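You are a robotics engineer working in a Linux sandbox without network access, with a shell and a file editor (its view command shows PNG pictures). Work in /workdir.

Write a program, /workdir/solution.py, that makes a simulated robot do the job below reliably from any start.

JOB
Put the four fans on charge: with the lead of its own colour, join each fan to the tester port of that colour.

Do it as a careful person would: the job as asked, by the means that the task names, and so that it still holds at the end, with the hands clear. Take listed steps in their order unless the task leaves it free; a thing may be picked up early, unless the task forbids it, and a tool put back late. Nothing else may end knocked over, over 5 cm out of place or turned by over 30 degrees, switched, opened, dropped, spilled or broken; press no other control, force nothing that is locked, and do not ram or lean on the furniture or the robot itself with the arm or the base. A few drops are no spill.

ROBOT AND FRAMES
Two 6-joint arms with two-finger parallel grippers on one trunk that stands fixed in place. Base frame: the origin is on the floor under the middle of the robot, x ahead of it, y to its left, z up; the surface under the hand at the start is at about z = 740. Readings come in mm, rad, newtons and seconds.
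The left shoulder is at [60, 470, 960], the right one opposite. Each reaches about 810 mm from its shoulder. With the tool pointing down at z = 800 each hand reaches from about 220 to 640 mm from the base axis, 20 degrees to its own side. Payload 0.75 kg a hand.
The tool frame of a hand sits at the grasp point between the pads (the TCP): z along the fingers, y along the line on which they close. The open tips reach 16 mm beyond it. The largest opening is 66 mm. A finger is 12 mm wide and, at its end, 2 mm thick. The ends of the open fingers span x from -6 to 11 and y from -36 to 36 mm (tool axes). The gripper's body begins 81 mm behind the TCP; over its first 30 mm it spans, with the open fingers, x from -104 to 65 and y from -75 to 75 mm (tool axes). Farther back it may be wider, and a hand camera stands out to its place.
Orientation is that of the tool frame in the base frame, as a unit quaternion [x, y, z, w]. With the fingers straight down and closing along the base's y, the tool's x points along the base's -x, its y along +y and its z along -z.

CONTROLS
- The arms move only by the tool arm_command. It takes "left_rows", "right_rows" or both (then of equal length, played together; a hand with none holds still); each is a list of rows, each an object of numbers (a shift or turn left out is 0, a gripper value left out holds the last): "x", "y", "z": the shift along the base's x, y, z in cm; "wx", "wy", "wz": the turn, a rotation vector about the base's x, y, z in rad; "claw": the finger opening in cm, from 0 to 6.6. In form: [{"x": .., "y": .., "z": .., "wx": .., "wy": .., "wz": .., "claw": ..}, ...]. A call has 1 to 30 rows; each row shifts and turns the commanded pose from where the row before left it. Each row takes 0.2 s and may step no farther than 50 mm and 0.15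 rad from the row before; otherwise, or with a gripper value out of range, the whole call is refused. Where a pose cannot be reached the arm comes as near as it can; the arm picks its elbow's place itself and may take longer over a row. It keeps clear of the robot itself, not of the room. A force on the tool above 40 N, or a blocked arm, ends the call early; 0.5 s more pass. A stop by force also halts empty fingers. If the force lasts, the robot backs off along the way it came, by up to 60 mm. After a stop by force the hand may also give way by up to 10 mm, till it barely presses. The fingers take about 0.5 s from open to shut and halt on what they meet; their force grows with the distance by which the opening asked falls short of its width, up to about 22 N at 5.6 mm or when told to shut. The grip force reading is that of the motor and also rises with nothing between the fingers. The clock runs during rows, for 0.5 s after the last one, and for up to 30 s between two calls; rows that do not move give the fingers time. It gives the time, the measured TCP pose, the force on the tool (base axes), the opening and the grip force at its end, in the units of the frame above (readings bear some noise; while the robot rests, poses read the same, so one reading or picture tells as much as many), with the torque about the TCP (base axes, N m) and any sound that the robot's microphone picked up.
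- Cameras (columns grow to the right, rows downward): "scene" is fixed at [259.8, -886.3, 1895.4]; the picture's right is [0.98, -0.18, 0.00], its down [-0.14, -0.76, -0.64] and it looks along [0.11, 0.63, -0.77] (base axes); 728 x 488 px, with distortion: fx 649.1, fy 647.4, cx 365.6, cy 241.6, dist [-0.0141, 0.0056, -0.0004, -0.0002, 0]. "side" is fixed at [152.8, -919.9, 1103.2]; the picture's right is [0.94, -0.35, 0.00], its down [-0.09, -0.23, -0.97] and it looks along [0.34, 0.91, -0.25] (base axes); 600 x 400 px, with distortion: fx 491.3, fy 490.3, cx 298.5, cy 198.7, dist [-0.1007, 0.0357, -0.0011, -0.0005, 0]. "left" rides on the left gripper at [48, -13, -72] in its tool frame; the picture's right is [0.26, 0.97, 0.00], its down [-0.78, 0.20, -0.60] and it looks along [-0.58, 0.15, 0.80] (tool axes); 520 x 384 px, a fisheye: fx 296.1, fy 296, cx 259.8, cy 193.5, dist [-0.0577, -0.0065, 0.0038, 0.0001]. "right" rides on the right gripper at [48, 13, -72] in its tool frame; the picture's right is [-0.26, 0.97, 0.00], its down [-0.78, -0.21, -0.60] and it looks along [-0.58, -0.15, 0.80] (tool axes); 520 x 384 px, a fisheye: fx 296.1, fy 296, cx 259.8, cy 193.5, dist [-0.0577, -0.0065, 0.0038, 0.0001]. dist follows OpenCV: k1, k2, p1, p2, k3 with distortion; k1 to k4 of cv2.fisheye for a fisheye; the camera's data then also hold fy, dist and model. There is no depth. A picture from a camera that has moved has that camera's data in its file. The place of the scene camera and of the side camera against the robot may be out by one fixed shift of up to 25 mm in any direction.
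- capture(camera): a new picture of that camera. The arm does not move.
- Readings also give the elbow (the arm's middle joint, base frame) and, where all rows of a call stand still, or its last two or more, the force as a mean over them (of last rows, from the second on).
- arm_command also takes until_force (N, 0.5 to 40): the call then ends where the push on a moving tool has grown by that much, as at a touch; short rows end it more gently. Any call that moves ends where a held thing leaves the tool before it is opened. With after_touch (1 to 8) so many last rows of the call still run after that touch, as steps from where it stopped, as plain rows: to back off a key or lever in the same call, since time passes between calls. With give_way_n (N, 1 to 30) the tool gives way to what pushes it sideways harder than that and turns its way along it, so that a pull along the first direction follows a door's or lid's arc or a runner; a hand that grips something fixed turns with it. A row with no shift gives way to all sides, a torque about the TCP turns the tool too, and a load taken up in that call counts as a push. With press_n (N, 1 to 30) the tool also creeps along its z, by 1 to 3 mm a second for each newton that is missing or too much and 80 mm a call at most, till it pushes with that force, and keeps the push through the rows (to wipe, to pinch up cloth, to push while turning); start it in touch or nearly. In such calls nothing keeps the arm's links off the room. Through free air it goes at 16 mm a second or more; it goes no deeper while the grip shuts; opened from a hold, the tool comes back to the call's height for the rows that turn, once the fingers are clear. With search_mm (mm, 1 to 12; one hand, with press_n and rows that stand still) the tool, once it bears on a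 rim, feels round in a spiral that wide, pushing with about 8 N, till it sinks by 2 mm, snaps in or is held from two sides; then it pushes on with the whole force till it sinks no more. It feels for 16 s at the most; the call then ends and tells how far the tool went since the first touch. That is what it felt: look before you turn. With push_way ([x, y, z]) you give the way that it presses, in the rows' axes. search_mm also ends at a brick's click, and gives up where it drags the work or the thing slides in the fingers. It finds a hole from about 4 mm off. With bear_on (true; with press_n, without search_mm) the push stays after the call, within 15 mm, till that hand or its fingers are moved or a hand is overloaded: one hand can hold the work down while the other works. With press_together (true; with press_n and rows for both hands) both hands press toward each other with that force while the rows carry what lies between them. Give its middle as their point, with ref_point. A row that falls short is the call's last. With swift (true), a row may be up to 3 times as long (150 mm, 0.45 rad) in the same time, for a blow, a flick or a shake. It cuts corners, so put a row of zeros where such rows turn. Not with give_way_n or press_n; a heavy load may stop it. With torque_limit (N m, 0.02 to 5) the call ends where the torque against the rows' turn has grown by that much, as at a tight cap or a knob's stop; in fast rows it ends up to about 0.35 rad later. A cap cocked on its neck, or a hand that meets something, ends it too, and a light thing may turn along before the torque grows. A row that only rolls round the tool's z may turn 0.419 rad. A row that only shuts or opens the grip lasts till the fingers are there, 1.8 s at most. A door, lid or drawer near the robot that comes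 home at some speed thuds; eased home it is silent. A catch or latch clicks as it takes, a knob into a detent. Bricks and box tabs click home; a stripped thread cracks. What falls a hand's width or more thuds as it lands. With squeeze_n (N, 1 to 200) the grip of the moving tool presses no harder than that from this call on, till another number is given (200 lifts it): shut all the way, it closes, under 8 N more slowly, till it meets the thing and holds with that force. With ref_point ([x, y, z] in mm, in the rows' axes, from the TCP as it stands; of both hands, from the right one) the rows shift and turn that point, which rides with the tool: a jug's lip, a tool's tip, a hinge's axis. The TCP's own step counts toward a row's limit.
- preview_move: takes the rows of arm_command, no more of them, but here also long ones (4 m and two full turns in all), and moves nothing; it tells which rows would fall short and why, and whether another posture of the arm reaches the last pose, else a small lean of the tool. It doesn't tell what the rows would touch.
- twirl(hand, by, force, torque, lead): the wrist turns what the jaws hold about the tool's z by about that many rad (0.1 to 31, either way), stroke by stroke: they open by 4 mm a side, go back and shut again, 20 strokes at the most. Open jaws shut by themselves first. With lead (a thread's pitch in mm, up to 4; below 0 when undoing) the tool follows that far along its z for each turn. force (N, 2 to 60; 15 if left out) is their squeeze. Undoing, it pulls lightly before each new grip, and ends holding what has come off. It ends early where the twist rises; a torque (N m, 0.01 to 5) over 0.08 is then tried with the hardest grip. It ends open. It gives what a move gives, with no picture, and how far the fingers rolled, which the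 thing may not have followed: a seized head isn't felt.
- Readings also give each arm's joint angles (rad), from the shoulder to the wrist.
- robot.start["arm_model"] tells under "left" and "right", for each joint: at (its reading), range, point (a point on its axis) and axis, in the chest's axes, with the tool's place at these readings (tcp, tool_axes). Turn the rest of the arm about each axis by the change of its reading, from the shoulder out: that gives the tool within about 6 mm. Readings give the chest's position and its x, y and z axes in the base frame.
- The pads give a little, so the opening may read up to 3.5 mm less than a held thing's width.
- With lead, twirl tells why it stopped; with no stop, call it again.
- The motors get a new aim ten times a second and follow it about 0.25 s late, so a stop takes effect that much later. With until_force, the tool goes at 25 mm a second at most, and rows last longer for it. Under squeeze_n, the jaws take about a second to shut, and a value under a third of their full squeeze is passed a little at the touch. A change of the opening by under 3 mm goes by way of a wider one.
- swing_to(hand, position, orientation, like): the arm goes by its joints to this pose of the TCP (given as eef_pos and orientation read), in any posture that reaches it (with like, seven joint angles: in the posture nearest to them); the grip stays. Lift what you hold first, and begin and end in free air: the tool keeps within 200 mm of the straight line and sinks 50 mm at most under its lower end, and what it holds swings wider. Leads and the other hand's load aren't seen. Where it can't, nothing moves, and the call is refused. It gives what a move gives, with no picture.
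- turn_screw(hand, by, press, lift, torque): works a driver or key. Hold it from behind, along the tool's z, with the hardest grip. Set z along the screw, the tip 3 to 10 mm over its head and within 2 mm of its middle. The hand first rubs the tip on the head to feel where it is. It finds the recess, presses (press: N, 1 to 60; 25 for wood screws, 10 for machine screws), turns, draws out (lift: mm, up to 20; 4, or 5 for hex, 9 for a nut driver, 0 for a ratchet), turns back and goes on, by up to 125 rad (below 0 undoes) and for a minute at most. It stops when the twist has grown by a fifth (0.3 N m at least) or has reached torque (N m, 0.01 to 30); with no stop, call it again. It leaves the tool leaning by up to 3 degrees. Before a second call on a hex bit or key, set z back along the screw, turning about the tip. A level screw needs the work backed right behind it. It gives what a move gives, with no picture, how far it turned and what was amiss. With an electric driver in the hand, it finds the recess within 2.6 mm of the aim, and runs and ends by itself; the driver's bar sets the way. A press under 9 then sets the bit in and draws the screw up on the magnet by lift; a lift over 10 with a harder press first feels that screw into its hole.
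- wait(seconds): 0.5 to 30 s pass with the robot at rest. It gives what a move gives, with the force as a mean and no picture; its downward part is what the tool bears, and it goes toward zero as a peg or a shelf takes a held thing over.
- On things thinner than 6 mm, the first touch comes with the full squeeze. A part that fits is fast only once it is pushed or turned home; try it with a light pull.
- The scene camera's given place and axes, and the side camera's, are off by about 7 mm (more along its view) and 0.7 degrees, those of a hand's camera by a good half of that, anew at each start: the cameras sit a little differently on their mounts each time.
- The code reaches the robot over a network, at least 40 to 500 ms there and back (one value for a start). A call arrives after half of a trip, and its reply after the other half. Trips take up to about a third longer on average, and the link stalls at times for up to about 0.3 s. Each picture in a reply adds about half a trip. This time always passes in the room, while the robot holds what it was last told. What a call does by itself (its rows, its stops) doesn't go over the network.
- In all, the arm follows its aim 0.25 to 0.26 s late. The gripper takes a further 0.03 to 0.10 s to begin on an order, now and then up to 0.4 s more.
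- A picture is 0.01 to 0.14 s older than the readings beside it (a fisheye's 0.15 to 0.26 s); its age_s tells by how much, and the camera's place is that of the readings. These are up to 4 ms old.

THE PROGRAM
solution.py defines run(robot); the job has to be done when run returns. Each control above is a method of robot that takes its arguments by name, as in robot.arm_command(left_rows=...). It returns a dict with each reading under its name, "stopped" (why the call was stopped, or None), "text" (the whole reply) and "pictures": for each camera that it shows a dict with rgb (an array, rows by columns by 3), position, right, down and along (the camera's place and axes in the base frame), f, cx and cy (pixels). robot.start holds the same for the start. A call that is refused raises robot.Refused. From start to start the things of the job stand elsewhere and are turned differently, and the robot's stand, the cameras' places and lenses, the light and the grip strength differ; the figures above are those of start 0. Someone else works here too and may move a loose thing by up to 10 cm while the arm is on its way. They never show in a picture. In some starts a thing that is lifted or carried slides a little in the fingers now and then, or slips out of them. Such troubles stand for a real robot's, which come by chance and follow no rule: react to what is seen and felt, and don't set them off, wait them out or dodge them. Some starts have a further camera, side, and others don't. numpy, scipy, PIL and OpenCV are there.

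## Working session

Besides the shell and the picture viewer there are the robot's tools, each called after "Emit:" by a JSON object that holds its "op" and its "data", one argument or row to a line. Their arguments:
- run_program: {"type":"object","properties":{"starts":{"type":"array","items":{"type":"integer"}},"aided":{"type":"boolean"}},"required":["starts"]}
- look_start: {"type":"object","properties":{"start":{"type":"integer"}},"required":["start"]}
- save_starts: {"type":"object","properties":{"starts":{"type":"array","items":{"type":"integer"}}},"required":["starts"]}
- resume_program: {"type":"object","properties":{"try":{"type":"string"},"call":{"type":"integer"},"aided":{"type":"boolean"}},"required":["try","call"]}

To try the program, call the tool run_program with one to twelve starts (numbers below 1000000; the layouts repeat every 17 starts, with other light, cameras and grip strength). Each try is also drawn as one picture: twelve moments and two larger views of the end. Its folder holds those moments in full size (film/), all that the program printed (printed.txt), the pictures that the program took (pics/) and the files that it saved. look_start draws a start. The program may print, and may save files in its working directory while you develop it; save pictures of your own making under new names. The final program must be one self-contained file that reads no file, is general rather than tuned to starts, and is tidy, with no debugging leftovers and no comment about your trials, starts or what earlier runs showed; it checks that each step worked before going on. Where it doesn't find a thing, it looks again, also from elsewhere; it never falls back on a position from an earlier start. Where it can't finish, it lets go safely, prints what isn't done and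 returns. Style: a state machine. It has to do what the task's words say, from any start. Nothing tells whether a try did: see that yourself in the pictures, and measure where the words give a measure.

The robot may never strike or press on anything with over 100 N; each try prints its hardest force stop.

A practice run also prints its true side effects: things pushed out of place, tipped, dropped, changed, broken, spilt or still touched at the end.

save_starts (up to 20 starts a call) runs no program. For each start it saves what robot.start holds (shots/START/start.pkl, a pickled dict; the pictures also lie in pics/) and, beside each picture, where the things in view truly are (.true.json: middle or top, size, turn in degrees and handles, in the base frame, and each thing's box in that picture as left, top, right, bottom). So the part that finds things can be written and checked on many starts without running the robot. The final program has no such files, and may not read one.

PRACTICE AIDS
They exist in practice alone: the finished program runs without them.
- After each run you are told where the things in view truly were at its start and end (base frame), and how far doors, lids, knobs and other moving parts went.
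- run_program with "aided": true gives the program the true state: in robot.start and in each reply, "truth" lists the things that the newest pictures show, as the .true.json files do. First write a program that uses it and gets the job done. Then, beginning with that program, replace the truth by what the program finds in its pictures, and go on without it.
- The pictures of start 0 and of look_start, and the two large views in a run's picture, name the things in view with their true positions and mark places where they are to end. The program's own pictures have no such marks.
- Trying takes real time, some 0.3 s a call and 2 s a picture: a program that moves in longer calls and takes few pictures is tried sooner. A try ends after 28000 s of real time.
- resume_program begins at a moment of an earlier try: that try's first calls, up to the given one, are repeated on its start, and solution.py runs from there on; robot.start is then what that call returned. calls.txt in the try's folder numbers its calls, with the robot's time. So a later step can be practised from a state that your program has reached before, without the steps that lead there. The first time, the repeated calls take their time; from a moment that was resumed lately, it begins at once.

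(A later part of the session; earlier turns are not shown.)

View /workdir/v/m.png

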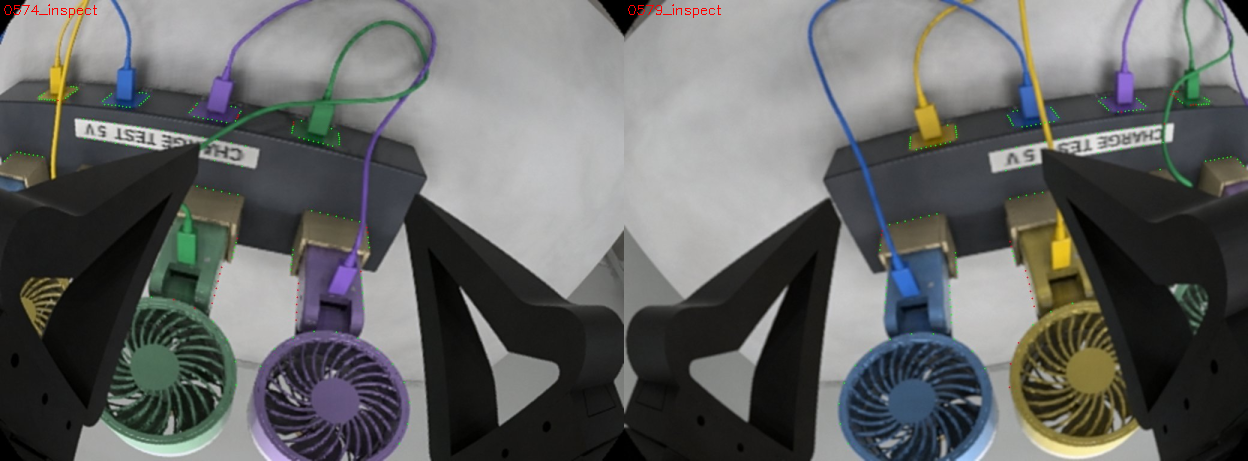

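```bash
cd /workdir; python3 dev/build.py; cp final.py old/final_v2.py; cp final.py solution.py; python3 -m pyflakes solution.py 2>&1 | head; grep -nE "open\(|pickle|truth|print\(|TODO|import " solution.py
```

```text
lines 2165 long []
python3.13: No module named pyflakes
7:from collections import Counter, defaultdict, namedtuple
8:from copy import copy
9:from itertools import product
11:import cv2
12:import numpy as np
13:from scipy.ndimage import gaussian_filter1d
14:from scipy.optimize import least_squares
15:from scipy.sparse.csgraph import dijkstra
16:from scipy.spatial.transform import Rotation
114:def footprint(pose):
1246:    asides = carry(inverse(footprint(plug.pose)), points[sample(leads, view.project(points), smooth=False) > 0])[:, 1]
1582:        centred = inverse(footprint(plug.pose)) @ shifted(grip.pose, rise * upward)
1586:            goal = footprint(plug.pose) @ hold
1597:            along, aside, up = carry(inverse(footprint(plug.pose)), arm.tip) - carry(hold, TIP)
1623:        across = arm.pose[:3, 1] * np.sign(arm.pose[:3, 1] @ footprint(plug.pose)[:3, 1])
1763:        source = carry(footprint((self.room.anchor_of(plug) or plug).pose), -130 * X)
1947:                print("The %s hand's camera did not find the tester." % arm.side)
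1951:            print("The colours of the fans did not show.")
2119:        self.plug = plug._replace(pose=shifted(footprint(plug.pose), (-80, arm.sign * 200, 0)))
2158:                print("Not done: the %s plug of the %s lead is not in its socket." % (kind, colour))
```

Emit:
{"op": "run_program", "data": {
  "starts": [145,146,148,149,150,151,152,153,155,157,158,161]
}}

```text
start 145: the program ran to its end; ended at 870 s after 684 calls; force stops 0; side effects: none; picture: runs/058_start145/film.png
truly, at the start (base frame, mm): purple lead middle [450.0, 517.0, 742.0]; purple wide plug middle [571.0, 512.0, 744.0], turned -104.0 degrees; purple narrow plug middle [559.0, 465.0, 744.0], turned -104.0 degrees; green lead middle [288.0, 271.0, 742.0]; green wide plug middle [410.0, 274.0, 744.0], turned -100.0 degrees; green narrow plug middle [400.0, 227.0, 744.0], turned -100.0 degrees; yellow lead middle [359.0, -206.0, 742.0]; yellow wide plug middle [467.0, -151.0, 744.0], turned -74.0 degrees; yellow narrow plug middle [479.0, -197.0, 744.0], turned -74.0 degrees; blue lead middle [304.0, -387.0, 742.0]; blue wide plug middle [385.0, -296.0, 744.0], turned -53.0 degrees; blue narrow plug middle [413.0, -335.0, 744.0], turned -53.0 degrees; hand fan middle [555.0, 259.0, 898.0], turned -90.0 degrees; hand fan middle [555.0, 153.0, 898.0], turned -90.0 degrees; hand fan middle [555.0, -59.0, 898.0], turned -90.0 degrees; hand fan middle [555.0, 47.0, 898.0], turned -90.0 degrees
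truly, at the end (base frame, mm): purple lead middle [395.0, 230.0, 780.0]; purple wide plug middle [448.0, 142.0, 771.0], turned -90.0 degrees; purple narrow plug middle [511.0, 258.0, 870.0], turned -89.0 degrees; green lead middle [403.0, 226.0, 788.0]; green wide plug middle [448.0, 225.0, 771.0], turned -90.0 degrees; green narrow plug middle [512.0, 153.0, 871.0], turned -90.0 degrees; yellow lead middle [383.0, 46.0, 804.0]; yellow wide plug middle [447.0, -25.0, 771.0], turned -91.0 degrees; yellow narrow plug middle [511.0, 48.0, 870.0], turned -90.0 degrees; blue lead middle [385.0, -36.0, 790.0]; blue wide plug middle [447.0, 58.0, 771.0], turned -89.0 degrees; blue narrow plug middle [511.0, -59.0, 871.0], turned -90.0 degrees; hand fan middle [555.0, 259.0, 898.0], turned -90.0 degrees

start 146: the program ran to its end; ended at 784 s after 528 calls; force stops 0; side effects: none; picture: runs/058_start146/film.png
truly, at the start (base frame, mm): purple lead middle [421.0, 393.0, 742.0]; purple wide plug middle [533.0, 441.0, 744.0], turned -78.0 degrees; purple narrow plug middle [542.0, 394.0, 744.0], turned -78.0 degrees; green lead middle [274.0, 260.0, 742.0]; green wide plug middle [394.0, 282.0, 744.0], turned -91.0 degrees; green narrow plug middle [392.0, 234.0, 744.0], turned -91.0 degrees; yellow lead middle [485.0, -332.0, 742.0]; yellow wide plug middle [589.0, -269.0, 744.0], turned -70.0 degrees; yellow narrow plug middle [604.0, -314.0, 744.0], turned -70.0 degrees; blue lead middle [371.0, -432.0, 742.0]; blue wide plug middle [482.0, -383.0, 744.0], turned -77.0 degrees; blue narrow plug middle [492.0, -430.0, 744.0], turned -77.0 degrees; hand fan middle [555.0, -159.0, 898.0], turned -90.0 degrees; hand fan middle [555.0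, -53.0, 898.0], turned -90.0 degrees; hand fan middle [555.0, 159.0, 898.0], turned -90.0 degrees; hand fan middle [555.0, 53.0, 898.0], turned -90.0 degrees
truly, at the end (base frame, mm): purple lead middle [411.0, 150.0, 783.0]; purple wide plug middle [448.0, 42.0, 771.0], turned -90.0 degrees; purple narrow plug middle [511.0, 159.0, 870.0], turned 90.0 degrees; green lead middle [415.0, 42.0, 800.0]; green wide plug middle [447.0, 125.0, 771.0], turned -89.0 degrees; green narrow plug middle [512.0, 53.0, 871.0], turned 90.0 degrees; yellow lead middle [377.0, -65.0, 810.0]; yellow wide plug middle [447.0, -125.0, 771.0], turned -90.0 degrees; yellow narrow plug middle [511.0, -53.0, 871.0], turned -90.0 degrees; blue lead middle [383.0, -135.0, 792.0]; blue wide plug middle [448.0, -42.0, 771.0], turned -90.0 degrees; blue narrow plug middle [512.0, -159.0, 871.0], turned -90.0 degrees

start 148: the program ran to its end; ended at 775 s after 508 calls; force stops 0; side effects: none; picture: runs/058_start148/film.png
truly, at the start (base frame, mm): purple lead middle [398.0, 450.0, 742.0]; purple wide plug middle [508.0, 503.0, 744.0], turned -76.0 degrees; purple narrow plug middle [518.0, 456.0, 744.0], turned -76.0 degrees; green lead middle [301.0, 391.0, 742.0]; green wide plug middle [422.0, 373.0, 744.0], turned -110.0 degrees; green narrow plug middle [404.0, 328.0, 744.0], turned -110.0 degrees; yellow lead middle [358.0, -215.0, 742.0]; yellow wide plug middle [452.0, -139.0, 744.0], turned -62.0 degrees; yellow narrow plug middle [474.0, -182.0, 744.0], turned -62.0 degrees; blue lead middle [507.0, -263.0, 742.0]; blue wide plug middle [612.0, -201.0, 744.0], turned -70.0 degrees; blue narrow plug middle [627.0, -246.0, 744.0], turned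 -70.0 degrees; hand fan middle [555.0, -59.0, 898.0], turned -90.0 degrees; hand fan middle [555.0, 47.0, 898.0], turned -90.0 degrees; hand fan middle [555.0, 153.0, 898.0], turned -90.0 degrees; hand fan middle [555.0, 259.0, 898.0], turned -90.0 degrees
truly, at the end (base frame, mm): purple lead middle [390.0, 241.0, 790.0]; purple wide plug middle [447.0, 142.0, 771.0], turned -90.0 degrees; purple narrow plug middle [510.0, 259.0, 870.0], turned 90.0 degrees; green lead middle [381.0, 205.0, 811.0]; green wide plug middle [446.0, 225.0, 771.0], turned -88.0 degrees; green narrow plug middle [512.0, 154.0, 871.0], turned -90.0 degrees; yellow lead middle [384.0, 45.0, 803.0]; yellow wide plug middle [447.0, -25.0, 771.0], turned -90.0 degrees; yellow narrow plug middle [511.0, 47.0, 870.0], turned -90.0 degrees; blue lead middle [388.0, -39.0, 785.0]; blue wide plug middle [447.0, 58.0, 771.0], turned -90.0 degrees; blue narrow plug middle [511.0, -59.0, 869.0], turned -90.0 degrees; hand fan middle [555.0, 259.0, 898.0], turned -90.0 degrees

start 149: the program ran to its end; ended at 500 s after 417 calls; force stops 0; side effects: none; picture: runs/058_start149/film.png
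truly, at the start (base frame, mm): purple lead middle [465.0, 350.0, 742.0]; purple wide plug middle [554.0, 434.0, 744.0], turned -58.0 degrees; purple narrow plug middle [578.0, 393.0, 744.0], turned -58.0 degrees; green lead middle [510.0, 261.0, 742.0]; green wide plug middle [620.0, 284.0, 744.0], turned -74.0 degrees; green narrow plug middle [632.0, 237.0, 744.0], turned -74.0 degrees; yellow lead middle [435.0, -242.0, 742.0]; yellow wide plug middle [553.0, -280.0, 744.0], turned -129.0 degrees; yellow narrow plug middle [521.0, -317.0, 744.0], turned -129.0 degrees; blue lead middle [343.0, -348.0, 742.0]; blue wide plug middle [452.0, -403.0, 744.0], turned -128.0 degrees; blue narrow plug middle [421.0, -440.0, 744.0], turned -128.0 degrees; hand fan middle [555.0, 159.0, 898.0], turned -90.0 degrees; hand fan middle [555.0, -159.0, 898.0], turned -90.0 degrees; hand fan middle [555.0, -53.0, 898.0], turned -90.0 degrees; hand fan middle [555.0, 53.0, 898.0], turned -90.0 degrees
truly, at the end (base frame, mm): purple lead middle [411.0, 131.0, 784.0]; purple wide plug middle [447.0, 42.0, 770.0], turned -90.0 degrees; purple narrow plug middle [511.0, 159.0, 870.0], turned -90.0 degrees; green lead middle [417.0, 110.0, 797.0]; green wide plug middle [447.0, 125.0, 770.0], turned -90.0 degrees; green narrow plug middle [511.0, 53.0, 871.0], turned -90.0 degrees; yellow lead middle [372.0, -91.0, 816.0]; yellow wide plug middle [447.0, -125.0, 771.0], turned -90.0 degrees; yellow narrow plug middle [512.0, -53.0, 871.0], turned -90.0 degrees; blue lead middle [381.0, -133.0, 792.0]; blue wide plug middle [447.0, -42.0, 771.0], turned -90.0 degrees; blue narrow plug middle [511.0, -159.0, 870.0], turned -90.0 degrees; hand fan middle [555.0, 159.0, 898.0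], turned -90.0 degrees

start 150: the program ran to its end; ended at 596 s after 410 calls; force stops 0; side effects: none; picture: runs/058_start150/film.png
truly, at the start (base frame, mm): purple lead middle [515.0, 378.0, 742.0]; purple wide plug middle [624.0, 325.0, 744.0], turned -127.0 degrees; purple narrow plug middle [594.0, 287.0, 744.0], turned -127.0 degrees; green lead middle [324.0, 237.0, 742.0]; green wide plug middle [444.0, 218.0, 744.0], turned -110.0 degrees; green narrow plug middle [426.0, 173.0, 744.0], turned -110.0 degrees; yellow lead middle [468.0, -303.0, 742.0]; yellow wide plug middle [592.0, -302.0, 744.0], turned -125.0 degrees; yellow narrow plug middle [564.0, -341.0, 744.0], turned -125.0 degrees; blue lead middle [330.0, -458.0, 742.0]; blue wide plug middle [443.0, -414.0, 744.0], turned -80.0 degrees; blue narrow plug middle [450.0, -461.0, 744.0], turned -80.0 degrees; hand fan middle [555.0, -209.0, 898.0], turned -90.0 degrees; hand fan middle [555.0, -103.0, 898.0], turned -90.0 degrees; hand fan middle [555.0, 109.0, 898.0], turned -90.0 degrees; hand fan middle [555.0, 3.0, 898.0], turned -90.0 degrees
truly, at the end (base frame, mm): purple lead middle [393.0, 58.0, 822.0]; purple wide plug middle [447.0, -8.0, 770.0], turned -90.0 degrees; purple narrow plug middle [511.0, 109.0, 871.0], turned 90.0 degrees; green lead middle [381.0, 30.0, 835.0]; green wide plug middle [447.0, 75.0, 771.0], turned -89.0 degrees; green narrow plug middle [512.0, 3.0, 871.0], turned -90.0 degrees; yellow lead middle [389.0, -169.0, 842.0]; yellow wide plug middle [447.0, -175.0, 771.0], turned -90.0 degrees; yellow narrow plug middle [512.0, -103.0, 871.0], turned -90.0 degrees; blue lead middle [383.0, -176.0, 786.0]; blue wide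 plug middle [448.0, -92.0, 771.0], turned -90.0 degrees; blue narrow plug middle [512.0, -209.0, 871.0], turned -90.0 degrees; hand fan middle [555.0, -209.0, 898.0], turned -90.0 degrees

start 151: the program ran to its end; ended at 622 s after 428 calls; force stops 0; side effects: none; picture: runs/058_start151/film.png
truly, at the start (base frame, mm): purple lead middle [506.0, 472.0, 742.0]; purple wide plug middle [617.0, 423.0, 744.0], turned -125.0 degrees; purple narrow plug middle [588.0, 384.0, 744.0], turned -125.0 degrees; green lead middle [279.0, 433.0, 742.0]; green wide plug middle [399.0, 413.0, 744.0], turned -111.0 degrees; green narrow plug middle [381.0, 369.0, 744.0], turned -111.0 degrees; yellow lead middle [492.0, -270.0, 743.0]; yellow wide plug middle [574.0, -179.0, 744.0], turned -55.0 degrees; yellow narrow plug middle [601.0, -219.0, 744.0], turned -54.0 degrees; blue lead middle [466.0, -262.0, 744.0]; blue wide plug middle [587.0, -265.0, 745.0], turned -105.0 degrees; blue narrow plug middle [574.0, -315.0, 745.0], turned -98.0 degrees; hand fan middle [555.0, -59.0, 898.0], turned -90.0 degrees; hand fan middle [555.0, 259.0, 898.0], turned -90.0 degrees; hand fan middle [555.0, 47.0, 898.0], turned -90.0 degrees; hand fan middle [555.0, 153.0, 898.0], turned -90.0 degrees
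truly, at the end (base frame, mm): purple lead middle [387.0, 233.0, 814.0]; purple wide plug middle [447.0, 142.0, 770.0], turned -90.0 degrees; purple narrow plug middle [511.0, 259.0, 870.0], turned 90.0 degrees; green lead middle [385.0, 168.0, 827.0]; green wide plug middle [447.0, 225.0, 771.0], turned -89.0 degrees; green narrow plug middle [512.0, 153.0, 871.0], turned -90.0 degrees; yellow lead middle [380.0, 32.0, 814.0]; yellow wide plug middle [448.0, -25.0, 771.0], turned -90.0 degrees; yellow narrow plug middle [512.0, 47.0, 871.0], turned -90.0 degrees; blue lead middle [397.0, -44.0, 782.0]; blue wide plug middle [446.0, 58.0, 771.0], turned -89.0 degrees; blue narrow plug middle [511.0, -59.0, 871.0], turned -90.0 degrees; hand fan middle [555.0, 259.0, 898.0], turned -90.0 degrees

start 152: the program ran to its end; ended at 450 s after 384 calls; force stops 0; side effects: none; picture: runs/058_start152/film.png
truly, at the start (base frame, mm): purple lead middle [429.0, 430.0, 742.0]; purple wide plug middle [549.0, 450.0, 744.0], turned -92.0 degrees; purple narrow plug middle [546.0, 402.0, 744.0], turned -92.0 degrees; green lead middle [303.0, 234.0, 742.0]; green wide plug middle [400.0, 307.0, 744.0], turned -64.0 degrees; green narrow plug middle [420.0, 264.0, 744.0], turned -64.0 degrees; yellow lead middle [312.0, -225.0, 742.0]; yellow wide plug middle [432.0, -243.0, 744.0], turned -110.0 degrees; yellow narrow plug middle [415.0, -288.0, 744.0], turned -110.0 degrees; blue lead middle [512.0, -391.0, 742.0]; blue wide plug middle [591.0, -299.0, 744.0], turned -52.0 degrees; blue narrow plug middle [619.0, -337.0, 744.0], turned -52.0 degrees; hand fan middle [555.0, -159.0, 898.0], turned -90.0 degrees; hand fan middle [555.0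, 53.0, 898.0], turned -90.0 degrees; hand fan middle [555.0, -53.0, 898.0], turned -90.0 degrees; hand fan middle [555.0, 159.0, 898.0], turned -90.0 degrees
truly, at the end (base frame, mm): purple lead middle [399.0, 107.0, 821.0]; purple wide plug middle [446.0, 42.0, 771.0], turned -90.0 degrees; purple narrow plug middle [512.0, 159.0, 871.0], turned 90.0 degrees; green lead middle [381.0, 79.0, 837.0]; green wide plug middle [447.0, 125.0, 771.0], turned -90.0 degrees; green narrow plug middle [511.0, 53.0, 871.0], turned -90.0 degrees; yellow lead middle [380.0, -59.0, 808.0]; yellow wide plug middle [448.0, -125.0, 771.0], turned -90.0 degrees; yellow narrow plug middle [511.0, -53.0, 872.0], turned -90.0 degrees; blue lead middle [387.0, -140.0, 790.0]; blue wide plug middle [447.0, -42.0, 771.0], turned -90.0 degrees; blue narrow plug middle [512.0, -159.0, 871.0], turned -91.0 degrees; hand fan middle [555.0, -159.0, 898.0], turned -90.0 degrees

start 153: the program ran to its end; ended at 825 s after 458 calls; force stops 0; side effects: none; picture: runs/058_start153/film.png
truly, at the start (base frame, mm): purple lead middle [317.0, 387.0, 742.0]; purple wide plug middle [434.0, 418.0, 744.0], turned -86.0 degrees; purple narrow plug middle [436.0, 370.0, 744.0], turned -86.0 degrees; green lead middle [428.0, 239.0, 742.0]; green wide plug middle [514.0, 325.0, 744.0], turned -56.0 degrees; green narrow plug middle [540.0, 285.0, 744.0], turned -56.0 degrees; yellow lead middle [291.0, -244.0, 742.0]; yellow wide plug middle [370.0, -151.0, 744.0], turned -52.0 degrees; yellow narrow plug middle [399.0, -190.0, 744.0], turned -52.0 degrees; blue lead middle [512.0, -359.0, 742.0]; blue wide plug middle [629.0, -393.0, 744.0], turned -118.0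 degrees; blue narrow plug middle [606.0, -435.0, 744.0], turned -118.0 degrees; hand fan middle [555.0, -159.0, 898.0], turned -90.0 degrees; hand fan middle [555.0, -53.0, 898.0], turned -90.0 degrees; hand fan middle [555.0, 53.0, 898.0], turned -90.0 degrees; hand fan middle [555.0, 159.0, 898.0], turned -90.0 degrees
truly, at the end (base frame, mm): purple lead middle [399.0, 138.0, 778.0]; purple wide plug middle [447.0, 42.0, 771.0], turned -90.0 degrees; purple narrow plug middle [512.0, 159.0, 871.0], turned 90.0 degrees; green lead middle [434.0, 114.0, 798.0]; green wide plug middle [447.0, 125.0, 771.0], turned -90.0 degrees; green narrow plug middle [511.0, 53.0, 871.0], turned -90.0 degrees; yellow lead middle [393.0, -70.0, 785.0]; yellow wide plug middle [447.0, -125.0, 770.0], turned -91.0 degrees; yellow narrow plug middle [512.0, -53.0, 870.0], turned -90.0 degrees; blue lead middle [386.0, -135.0, 787.0]; blue wide plug middle [448.0, -42.0, 771.0], turned -90.0 degrees; blue narrow plug middle [512.0, -159.0, 870.0], turned -91.0 degrees

start 155: the program ran to its end; ended at 561 s after 406 calls; force stops 0; side effects: none; picture: runs/058_start155/film.png
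truly, at the start (base frame, mm): purple lead middle [334.0, 394.0, 742.0]; purple wide plug middle [415.0, 485.0, 744.0], turned -53.0 degrees; purple narrow plug middle [443.0, 446.0, 744.0], turned -53.0 degrees; green lead middle [535.0, 348.0, 742.0]; green wide plug middle [634.0, 294.0, 744.0], turned -115.0 degrees; green narrow plug middle [612.0, 251.0, 744.0], turned -115.0 degrees; yellow lead middle [315.0, -213.0, 742.0]; yellow wide plug middle [424.0, -159.0, 744.0], turned -75.0 degrees; yellow narrow plug middle [435.0, -206.0, 744.0], turned -75.0 degrees; blue lead middle [477.0, -435.0, 742.0]; blue wide plug middle [554.0, -341.0, 744.0], turned -51.0 degrees; blue narrow plug middle [583.0, -379.0, 744.0], turned -51.0 degrees; hand fan middle [555.0, -109.0, 898.0], turned -90.0 degrees; hand fan middle [555.0, -3.0, 898.0], turned -90.0 degrees; hand fan middle [555.0, 103.0, 898.0], turned -90.0 degrees; hand fan middle [555.0, 209.0, 898.0], turned -90.0 degrees
truly, at the end (base frame, mm): purple lead middle [403.0, 190.0, 791.0]; purple wide plug middle [448.0, 92.0, 771.0], turned -90.0 degrees; purple narrow plug middle [512.0, 209.0, 871.0], turned -90.0 degrees; green lead middle [380.0, 127.0, 788.0]; green wide plug middle [448.0, 175.0, 771.0], turned -90.0 degrees; green narrow plug middle [512.0, 103.0, 871.0], turned -90.0 degrees; yellow lead middle [378.0, -13.0, 810.0]; yellow wide plug middle [447.0, -75.0, 771.0], turned -90.0 degrees; yellow narrow plug middle [512.0, -3.0, 871.0], turned -90.0 degrees; blue lead middle [384.0, -88.0, 791.0]; blue wide plug middle [447.0, 8.0, 771.0], turned -90.0 degrees; blue narrow plug middle [511.0, -109.0, 870.0], turned -90.0 degrees; hand fan middle [555.0, 209.0, 898.0], turned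 -90.0 degrees

start 157: the program ran to its end; ended at 555 s after 424 calls; force stops 0; side effects: none; picture: runs/058_start157/film.png
truly, at the start (base frame, mm): purple lead middle [488.0, 443.0, 742.0]; purple wide plug middle [605.0, 474.0, 744.0], turned -86.0 degrees; purple narrow plug middle [607.0, 426.0, 744.0], turned -86.0 degrees; green lead middle [497.0, 330.0, 742.0]; green wide plug middle [612.0, 371.0, 744.0], turned -82.0 degrees; green narrow plug middle [618.0, 323.0, 744.0], turned -82.0 degrees; yellow lead middle [323.0, -176.0, 742.0]; yellow wide plug middle [438.0, -215.0, 744.0], turned -120.0 degrees; yellow narrow plug middle [413.0, -256.0, 744.0], turned -120.0 degrees; blue lead middle [373.0, -394.0, 742.0]; blue wide plug middle [470.0, -321.0, 744.0], turned -64.0 degrees; blue narrow plug middle [490.0, -365.0, 744.0], turned -64.0 degrees; hand fan middle [555.0, 209.0, 898.0], turned -90.0 degrees; hand fan middle [555.0, -109.0, 898.0], turned -90.0 degrees; hand fan middle [555.0, 103.0, 898.0], turned -90.0 degrees; hand fan middle [555.0, -3.0, 898.0], turned -90.0 degrees
truly, at the end (base frame, mm): purple lead middle [406.0, 194.0, 782.0]; purple wide plug middle [447.0, 92.0, 771.0], turned -90.0 degrees; purple narrow plug middle [511.0, 209.0, 871.0], turned 91.0 degrees; green lead middle [435.0, 169.0, 796.0]; green wide plug middle [447.0, 175.0, 771.0], turned -90.0 degrees; green narrow plug middle [511.0, 103.0, 871.0], turned -89.0 degrees; yellow lead middle [380.0, -8.0, 808.0]; yellow wide plug middle [447.0, -75.0, 771.0], turned -90.0 degrees; yellow narrow plug middle [512.0, -3.0, 871.0], turned -90.0 degrees; blue lead middle [383.0, -86.0, 792.0]; blue wide plug middle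 [448.0, 8.0, 771.0], turned -90.0 degrees; blue narrow plug middle [511.0, -109.0, 871.0], turned -91.0 degrees; hand fan middle [555.0, 209.0, 898.0], turned -90.0 degrees

start 158: the program ran to its end; ended at 529 s after 415 calls; force stops 0; side effects: none; picture: runs/058_start158/film.png
truly, at the start (base frame, mm): purple lead middle [292.0, 326.0, 742.0]; purple wide plug middle [413.0, 336.0, 744.0], turned -96.0 degrees; purple narrow plug middle [406.0, 288.0, 744.0], turned -96.0 degrees; green lead middle [282.0, 140.0, 742.0]; green wide plug middle [400.0, 170.0, 744.0], turned -87.0 degrees; green narrow plug middle [401.0, 122.0, 744.0], turned -87.0 degrees; yellow lead middle [498.0, -244.0, 743.0]; yellow wide plug middle [621.0, -225.0, 744.0], turned -116.0 degrees; yellow narrow plug middle [599.0, -268.0, 744.0], turned -116.0 degrees; blue lead middle [436.0, -422.0, 742.0]; blue wide plug middle [537.0, -354.0, 744.0], turned -67.0 degrees; blue narrow plug middle [554.0, -398.0, 744.0], turned -67.0 degrees; hand fan middle [555.0, 159.0, 898.0], turned -90.0 degrees; hand fan middle [555.0, -159.0, 898.0], turned -90.0 degrees; hand fan middle [555.0, 53.0, 898.0], turned -90.0 degrees; hand fan middle [555.0, -53.0, 898.0], turned -90.0 degrees
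truly, at the end (base frame, mm): purple lead middle [395.0, 137.0, 780.0]; purple wide plug middle [447.0, 42.0, 771.0], turned -89.0 degrees; purple narrow plug middle [512.0, 159.0, 871.0], turned 90.0 degrees; green lead middle [391.0, 107.0, 795.0]; green wide plug middle [448.0, 125.0, 771.0], turned -90.0 degrees; green narrow plug middle [511.0, 53.0, 872.0], turned -90.0 degrees; yellow lead middle [388.0, -102.0, 827.0]; yellow wide plug middle [447.0, -125.0, 771.0], turned -90.0 degrees; yellow narrow plug middle [511.0, -53.0, 870.0], turned -91.0 degrees; blue lead middle [383.0, -125.0, 785.0]; blue wide plug middle [448.0, -42.0, 771.0], turned -90.0 degrees; blue narrow plug middle [512.0, -159.0, 871.0], turned -90.0 degrees

start 161: the program ran to its end; ended at 475 s after 393 calls; force stops 0; side effects: none; picture: runs/058_start161/film.png
truly, at the start (base frame, mm): purple lead middle [466.0, 321.0, 742.0]; purple wide plug middle [561.0, 398.0, 744.0], turned -63.0 degrees; purple narrow plug middle [582.0, 354.0, 744.0], turned -63.0 degrees; green lead middle [317.0, 244.0, 742.0]; green wide plug middle [431.0, 202.0, 744.0], turned -122.0 degrees; green narrow plug middle [405.0, 162.0, 744.0], turned -122.0 degrees; yellow lead middle [474.0, -289.0, 742.0]; yellow wide plug middle [596.0, -286.0, 744.0], turned -100.0 degrees; yellow narrow plug middle [586.0, -333.0, 744.0], turned -100.0 degrees; blue lead middle [341.0, -375.0, 742.0]; blue wide plug middle [461.0, -394.0, 744.0], turned -110.0 degrees; blue narrow plug middle [443.0, -439.0, 744.0], turned -110.0 degrees; hand fan middle [555.0, -159.0, 898.0], turned -90.0 degrees; hand fan middle [555.0, -53.0, 898.0], turned -90.0 degrees; hand fan middle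 [555.0, 159.0, 898.0], turned -90.0 degrees; hand fan middle [555.0, 53.0, 898.0], turned -90.0 degrees
truly, at the end (base frame, mm): purple lead middle [396.0, 133.0, 779.0]; purple wide plug middle [447.0, 42.0, 771.0], turned -90.0 degrees; purple narrow plug middle [511.0, 159.0, 870.0], turned 90.0 degrees; green lead middle [417.0, 146.0, 800.0]; green wide plug middle [448.0, 125.0, 771.0], turned -90.0 degrees; green narrow plug middle [510.0, 53.0, 871.0], turned 91.0 degrees; yellow lead middle [378.0, -62.0, 809.0]; yellow wide plug middle [448.0, -125.0, 771.0], turned -90.0 degrees; yellow narrow plug middle [512.0, -53.0, 871.0], turned -90.0 degrees; blue lead middle [383.0, -135.0, 792.0]; blue wide plug middle [447.0, -42.0, 771.0], turned -90.0 degrees; blue narrow plug middle [511.0, -159.0, 871.0], turned -90.0 degrees
```

```bash
cd /workdir && cmp solution.py old/final_v2.py && echo same && ls | head -50 && ls -d */ && ls tries 2>/dev/null | tail -20
```

```text
same
__pycache__
dev
final.py
old
pics
runs
shots
solution.py
src
start0
tools_montage.py
v
__pycache__/
dev/
old/
pics/
runs/
shots/
src/
start0/
v/
```

```bash
cd /workdir && ls runs | tail -20; ls runs/058_145 | head; for d in runs/058_*; do echo == $d; grep -ci -E "slip|left the tool|thud" $d/calls.txt; tail -3 $d/printed.txt; done
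```

```text
056_start160
056_start164
056_start171
056_start173
056_start176
056_start177
056_start181
057_start173
058_start145
058_start146
058_start148
058_start149
058_start150
058_start151
058_start152
058_start153
058_start155
058_start157
058_start158
058_start161
== runs/058_start145
0
== runs/058_start146
0
== runs/058_start148
0
== runs/058_start149
0
== runs/058_start150
0
== runs/058_start151
0
== runs/058_start152
0
== runs/058_start153
0
== runs/058_start155
0
== runs/058_start157
0
== runs/058_start158
0
== runs/058_start161
0ls: cannot access 'runs/058_145': No such file or directory
```

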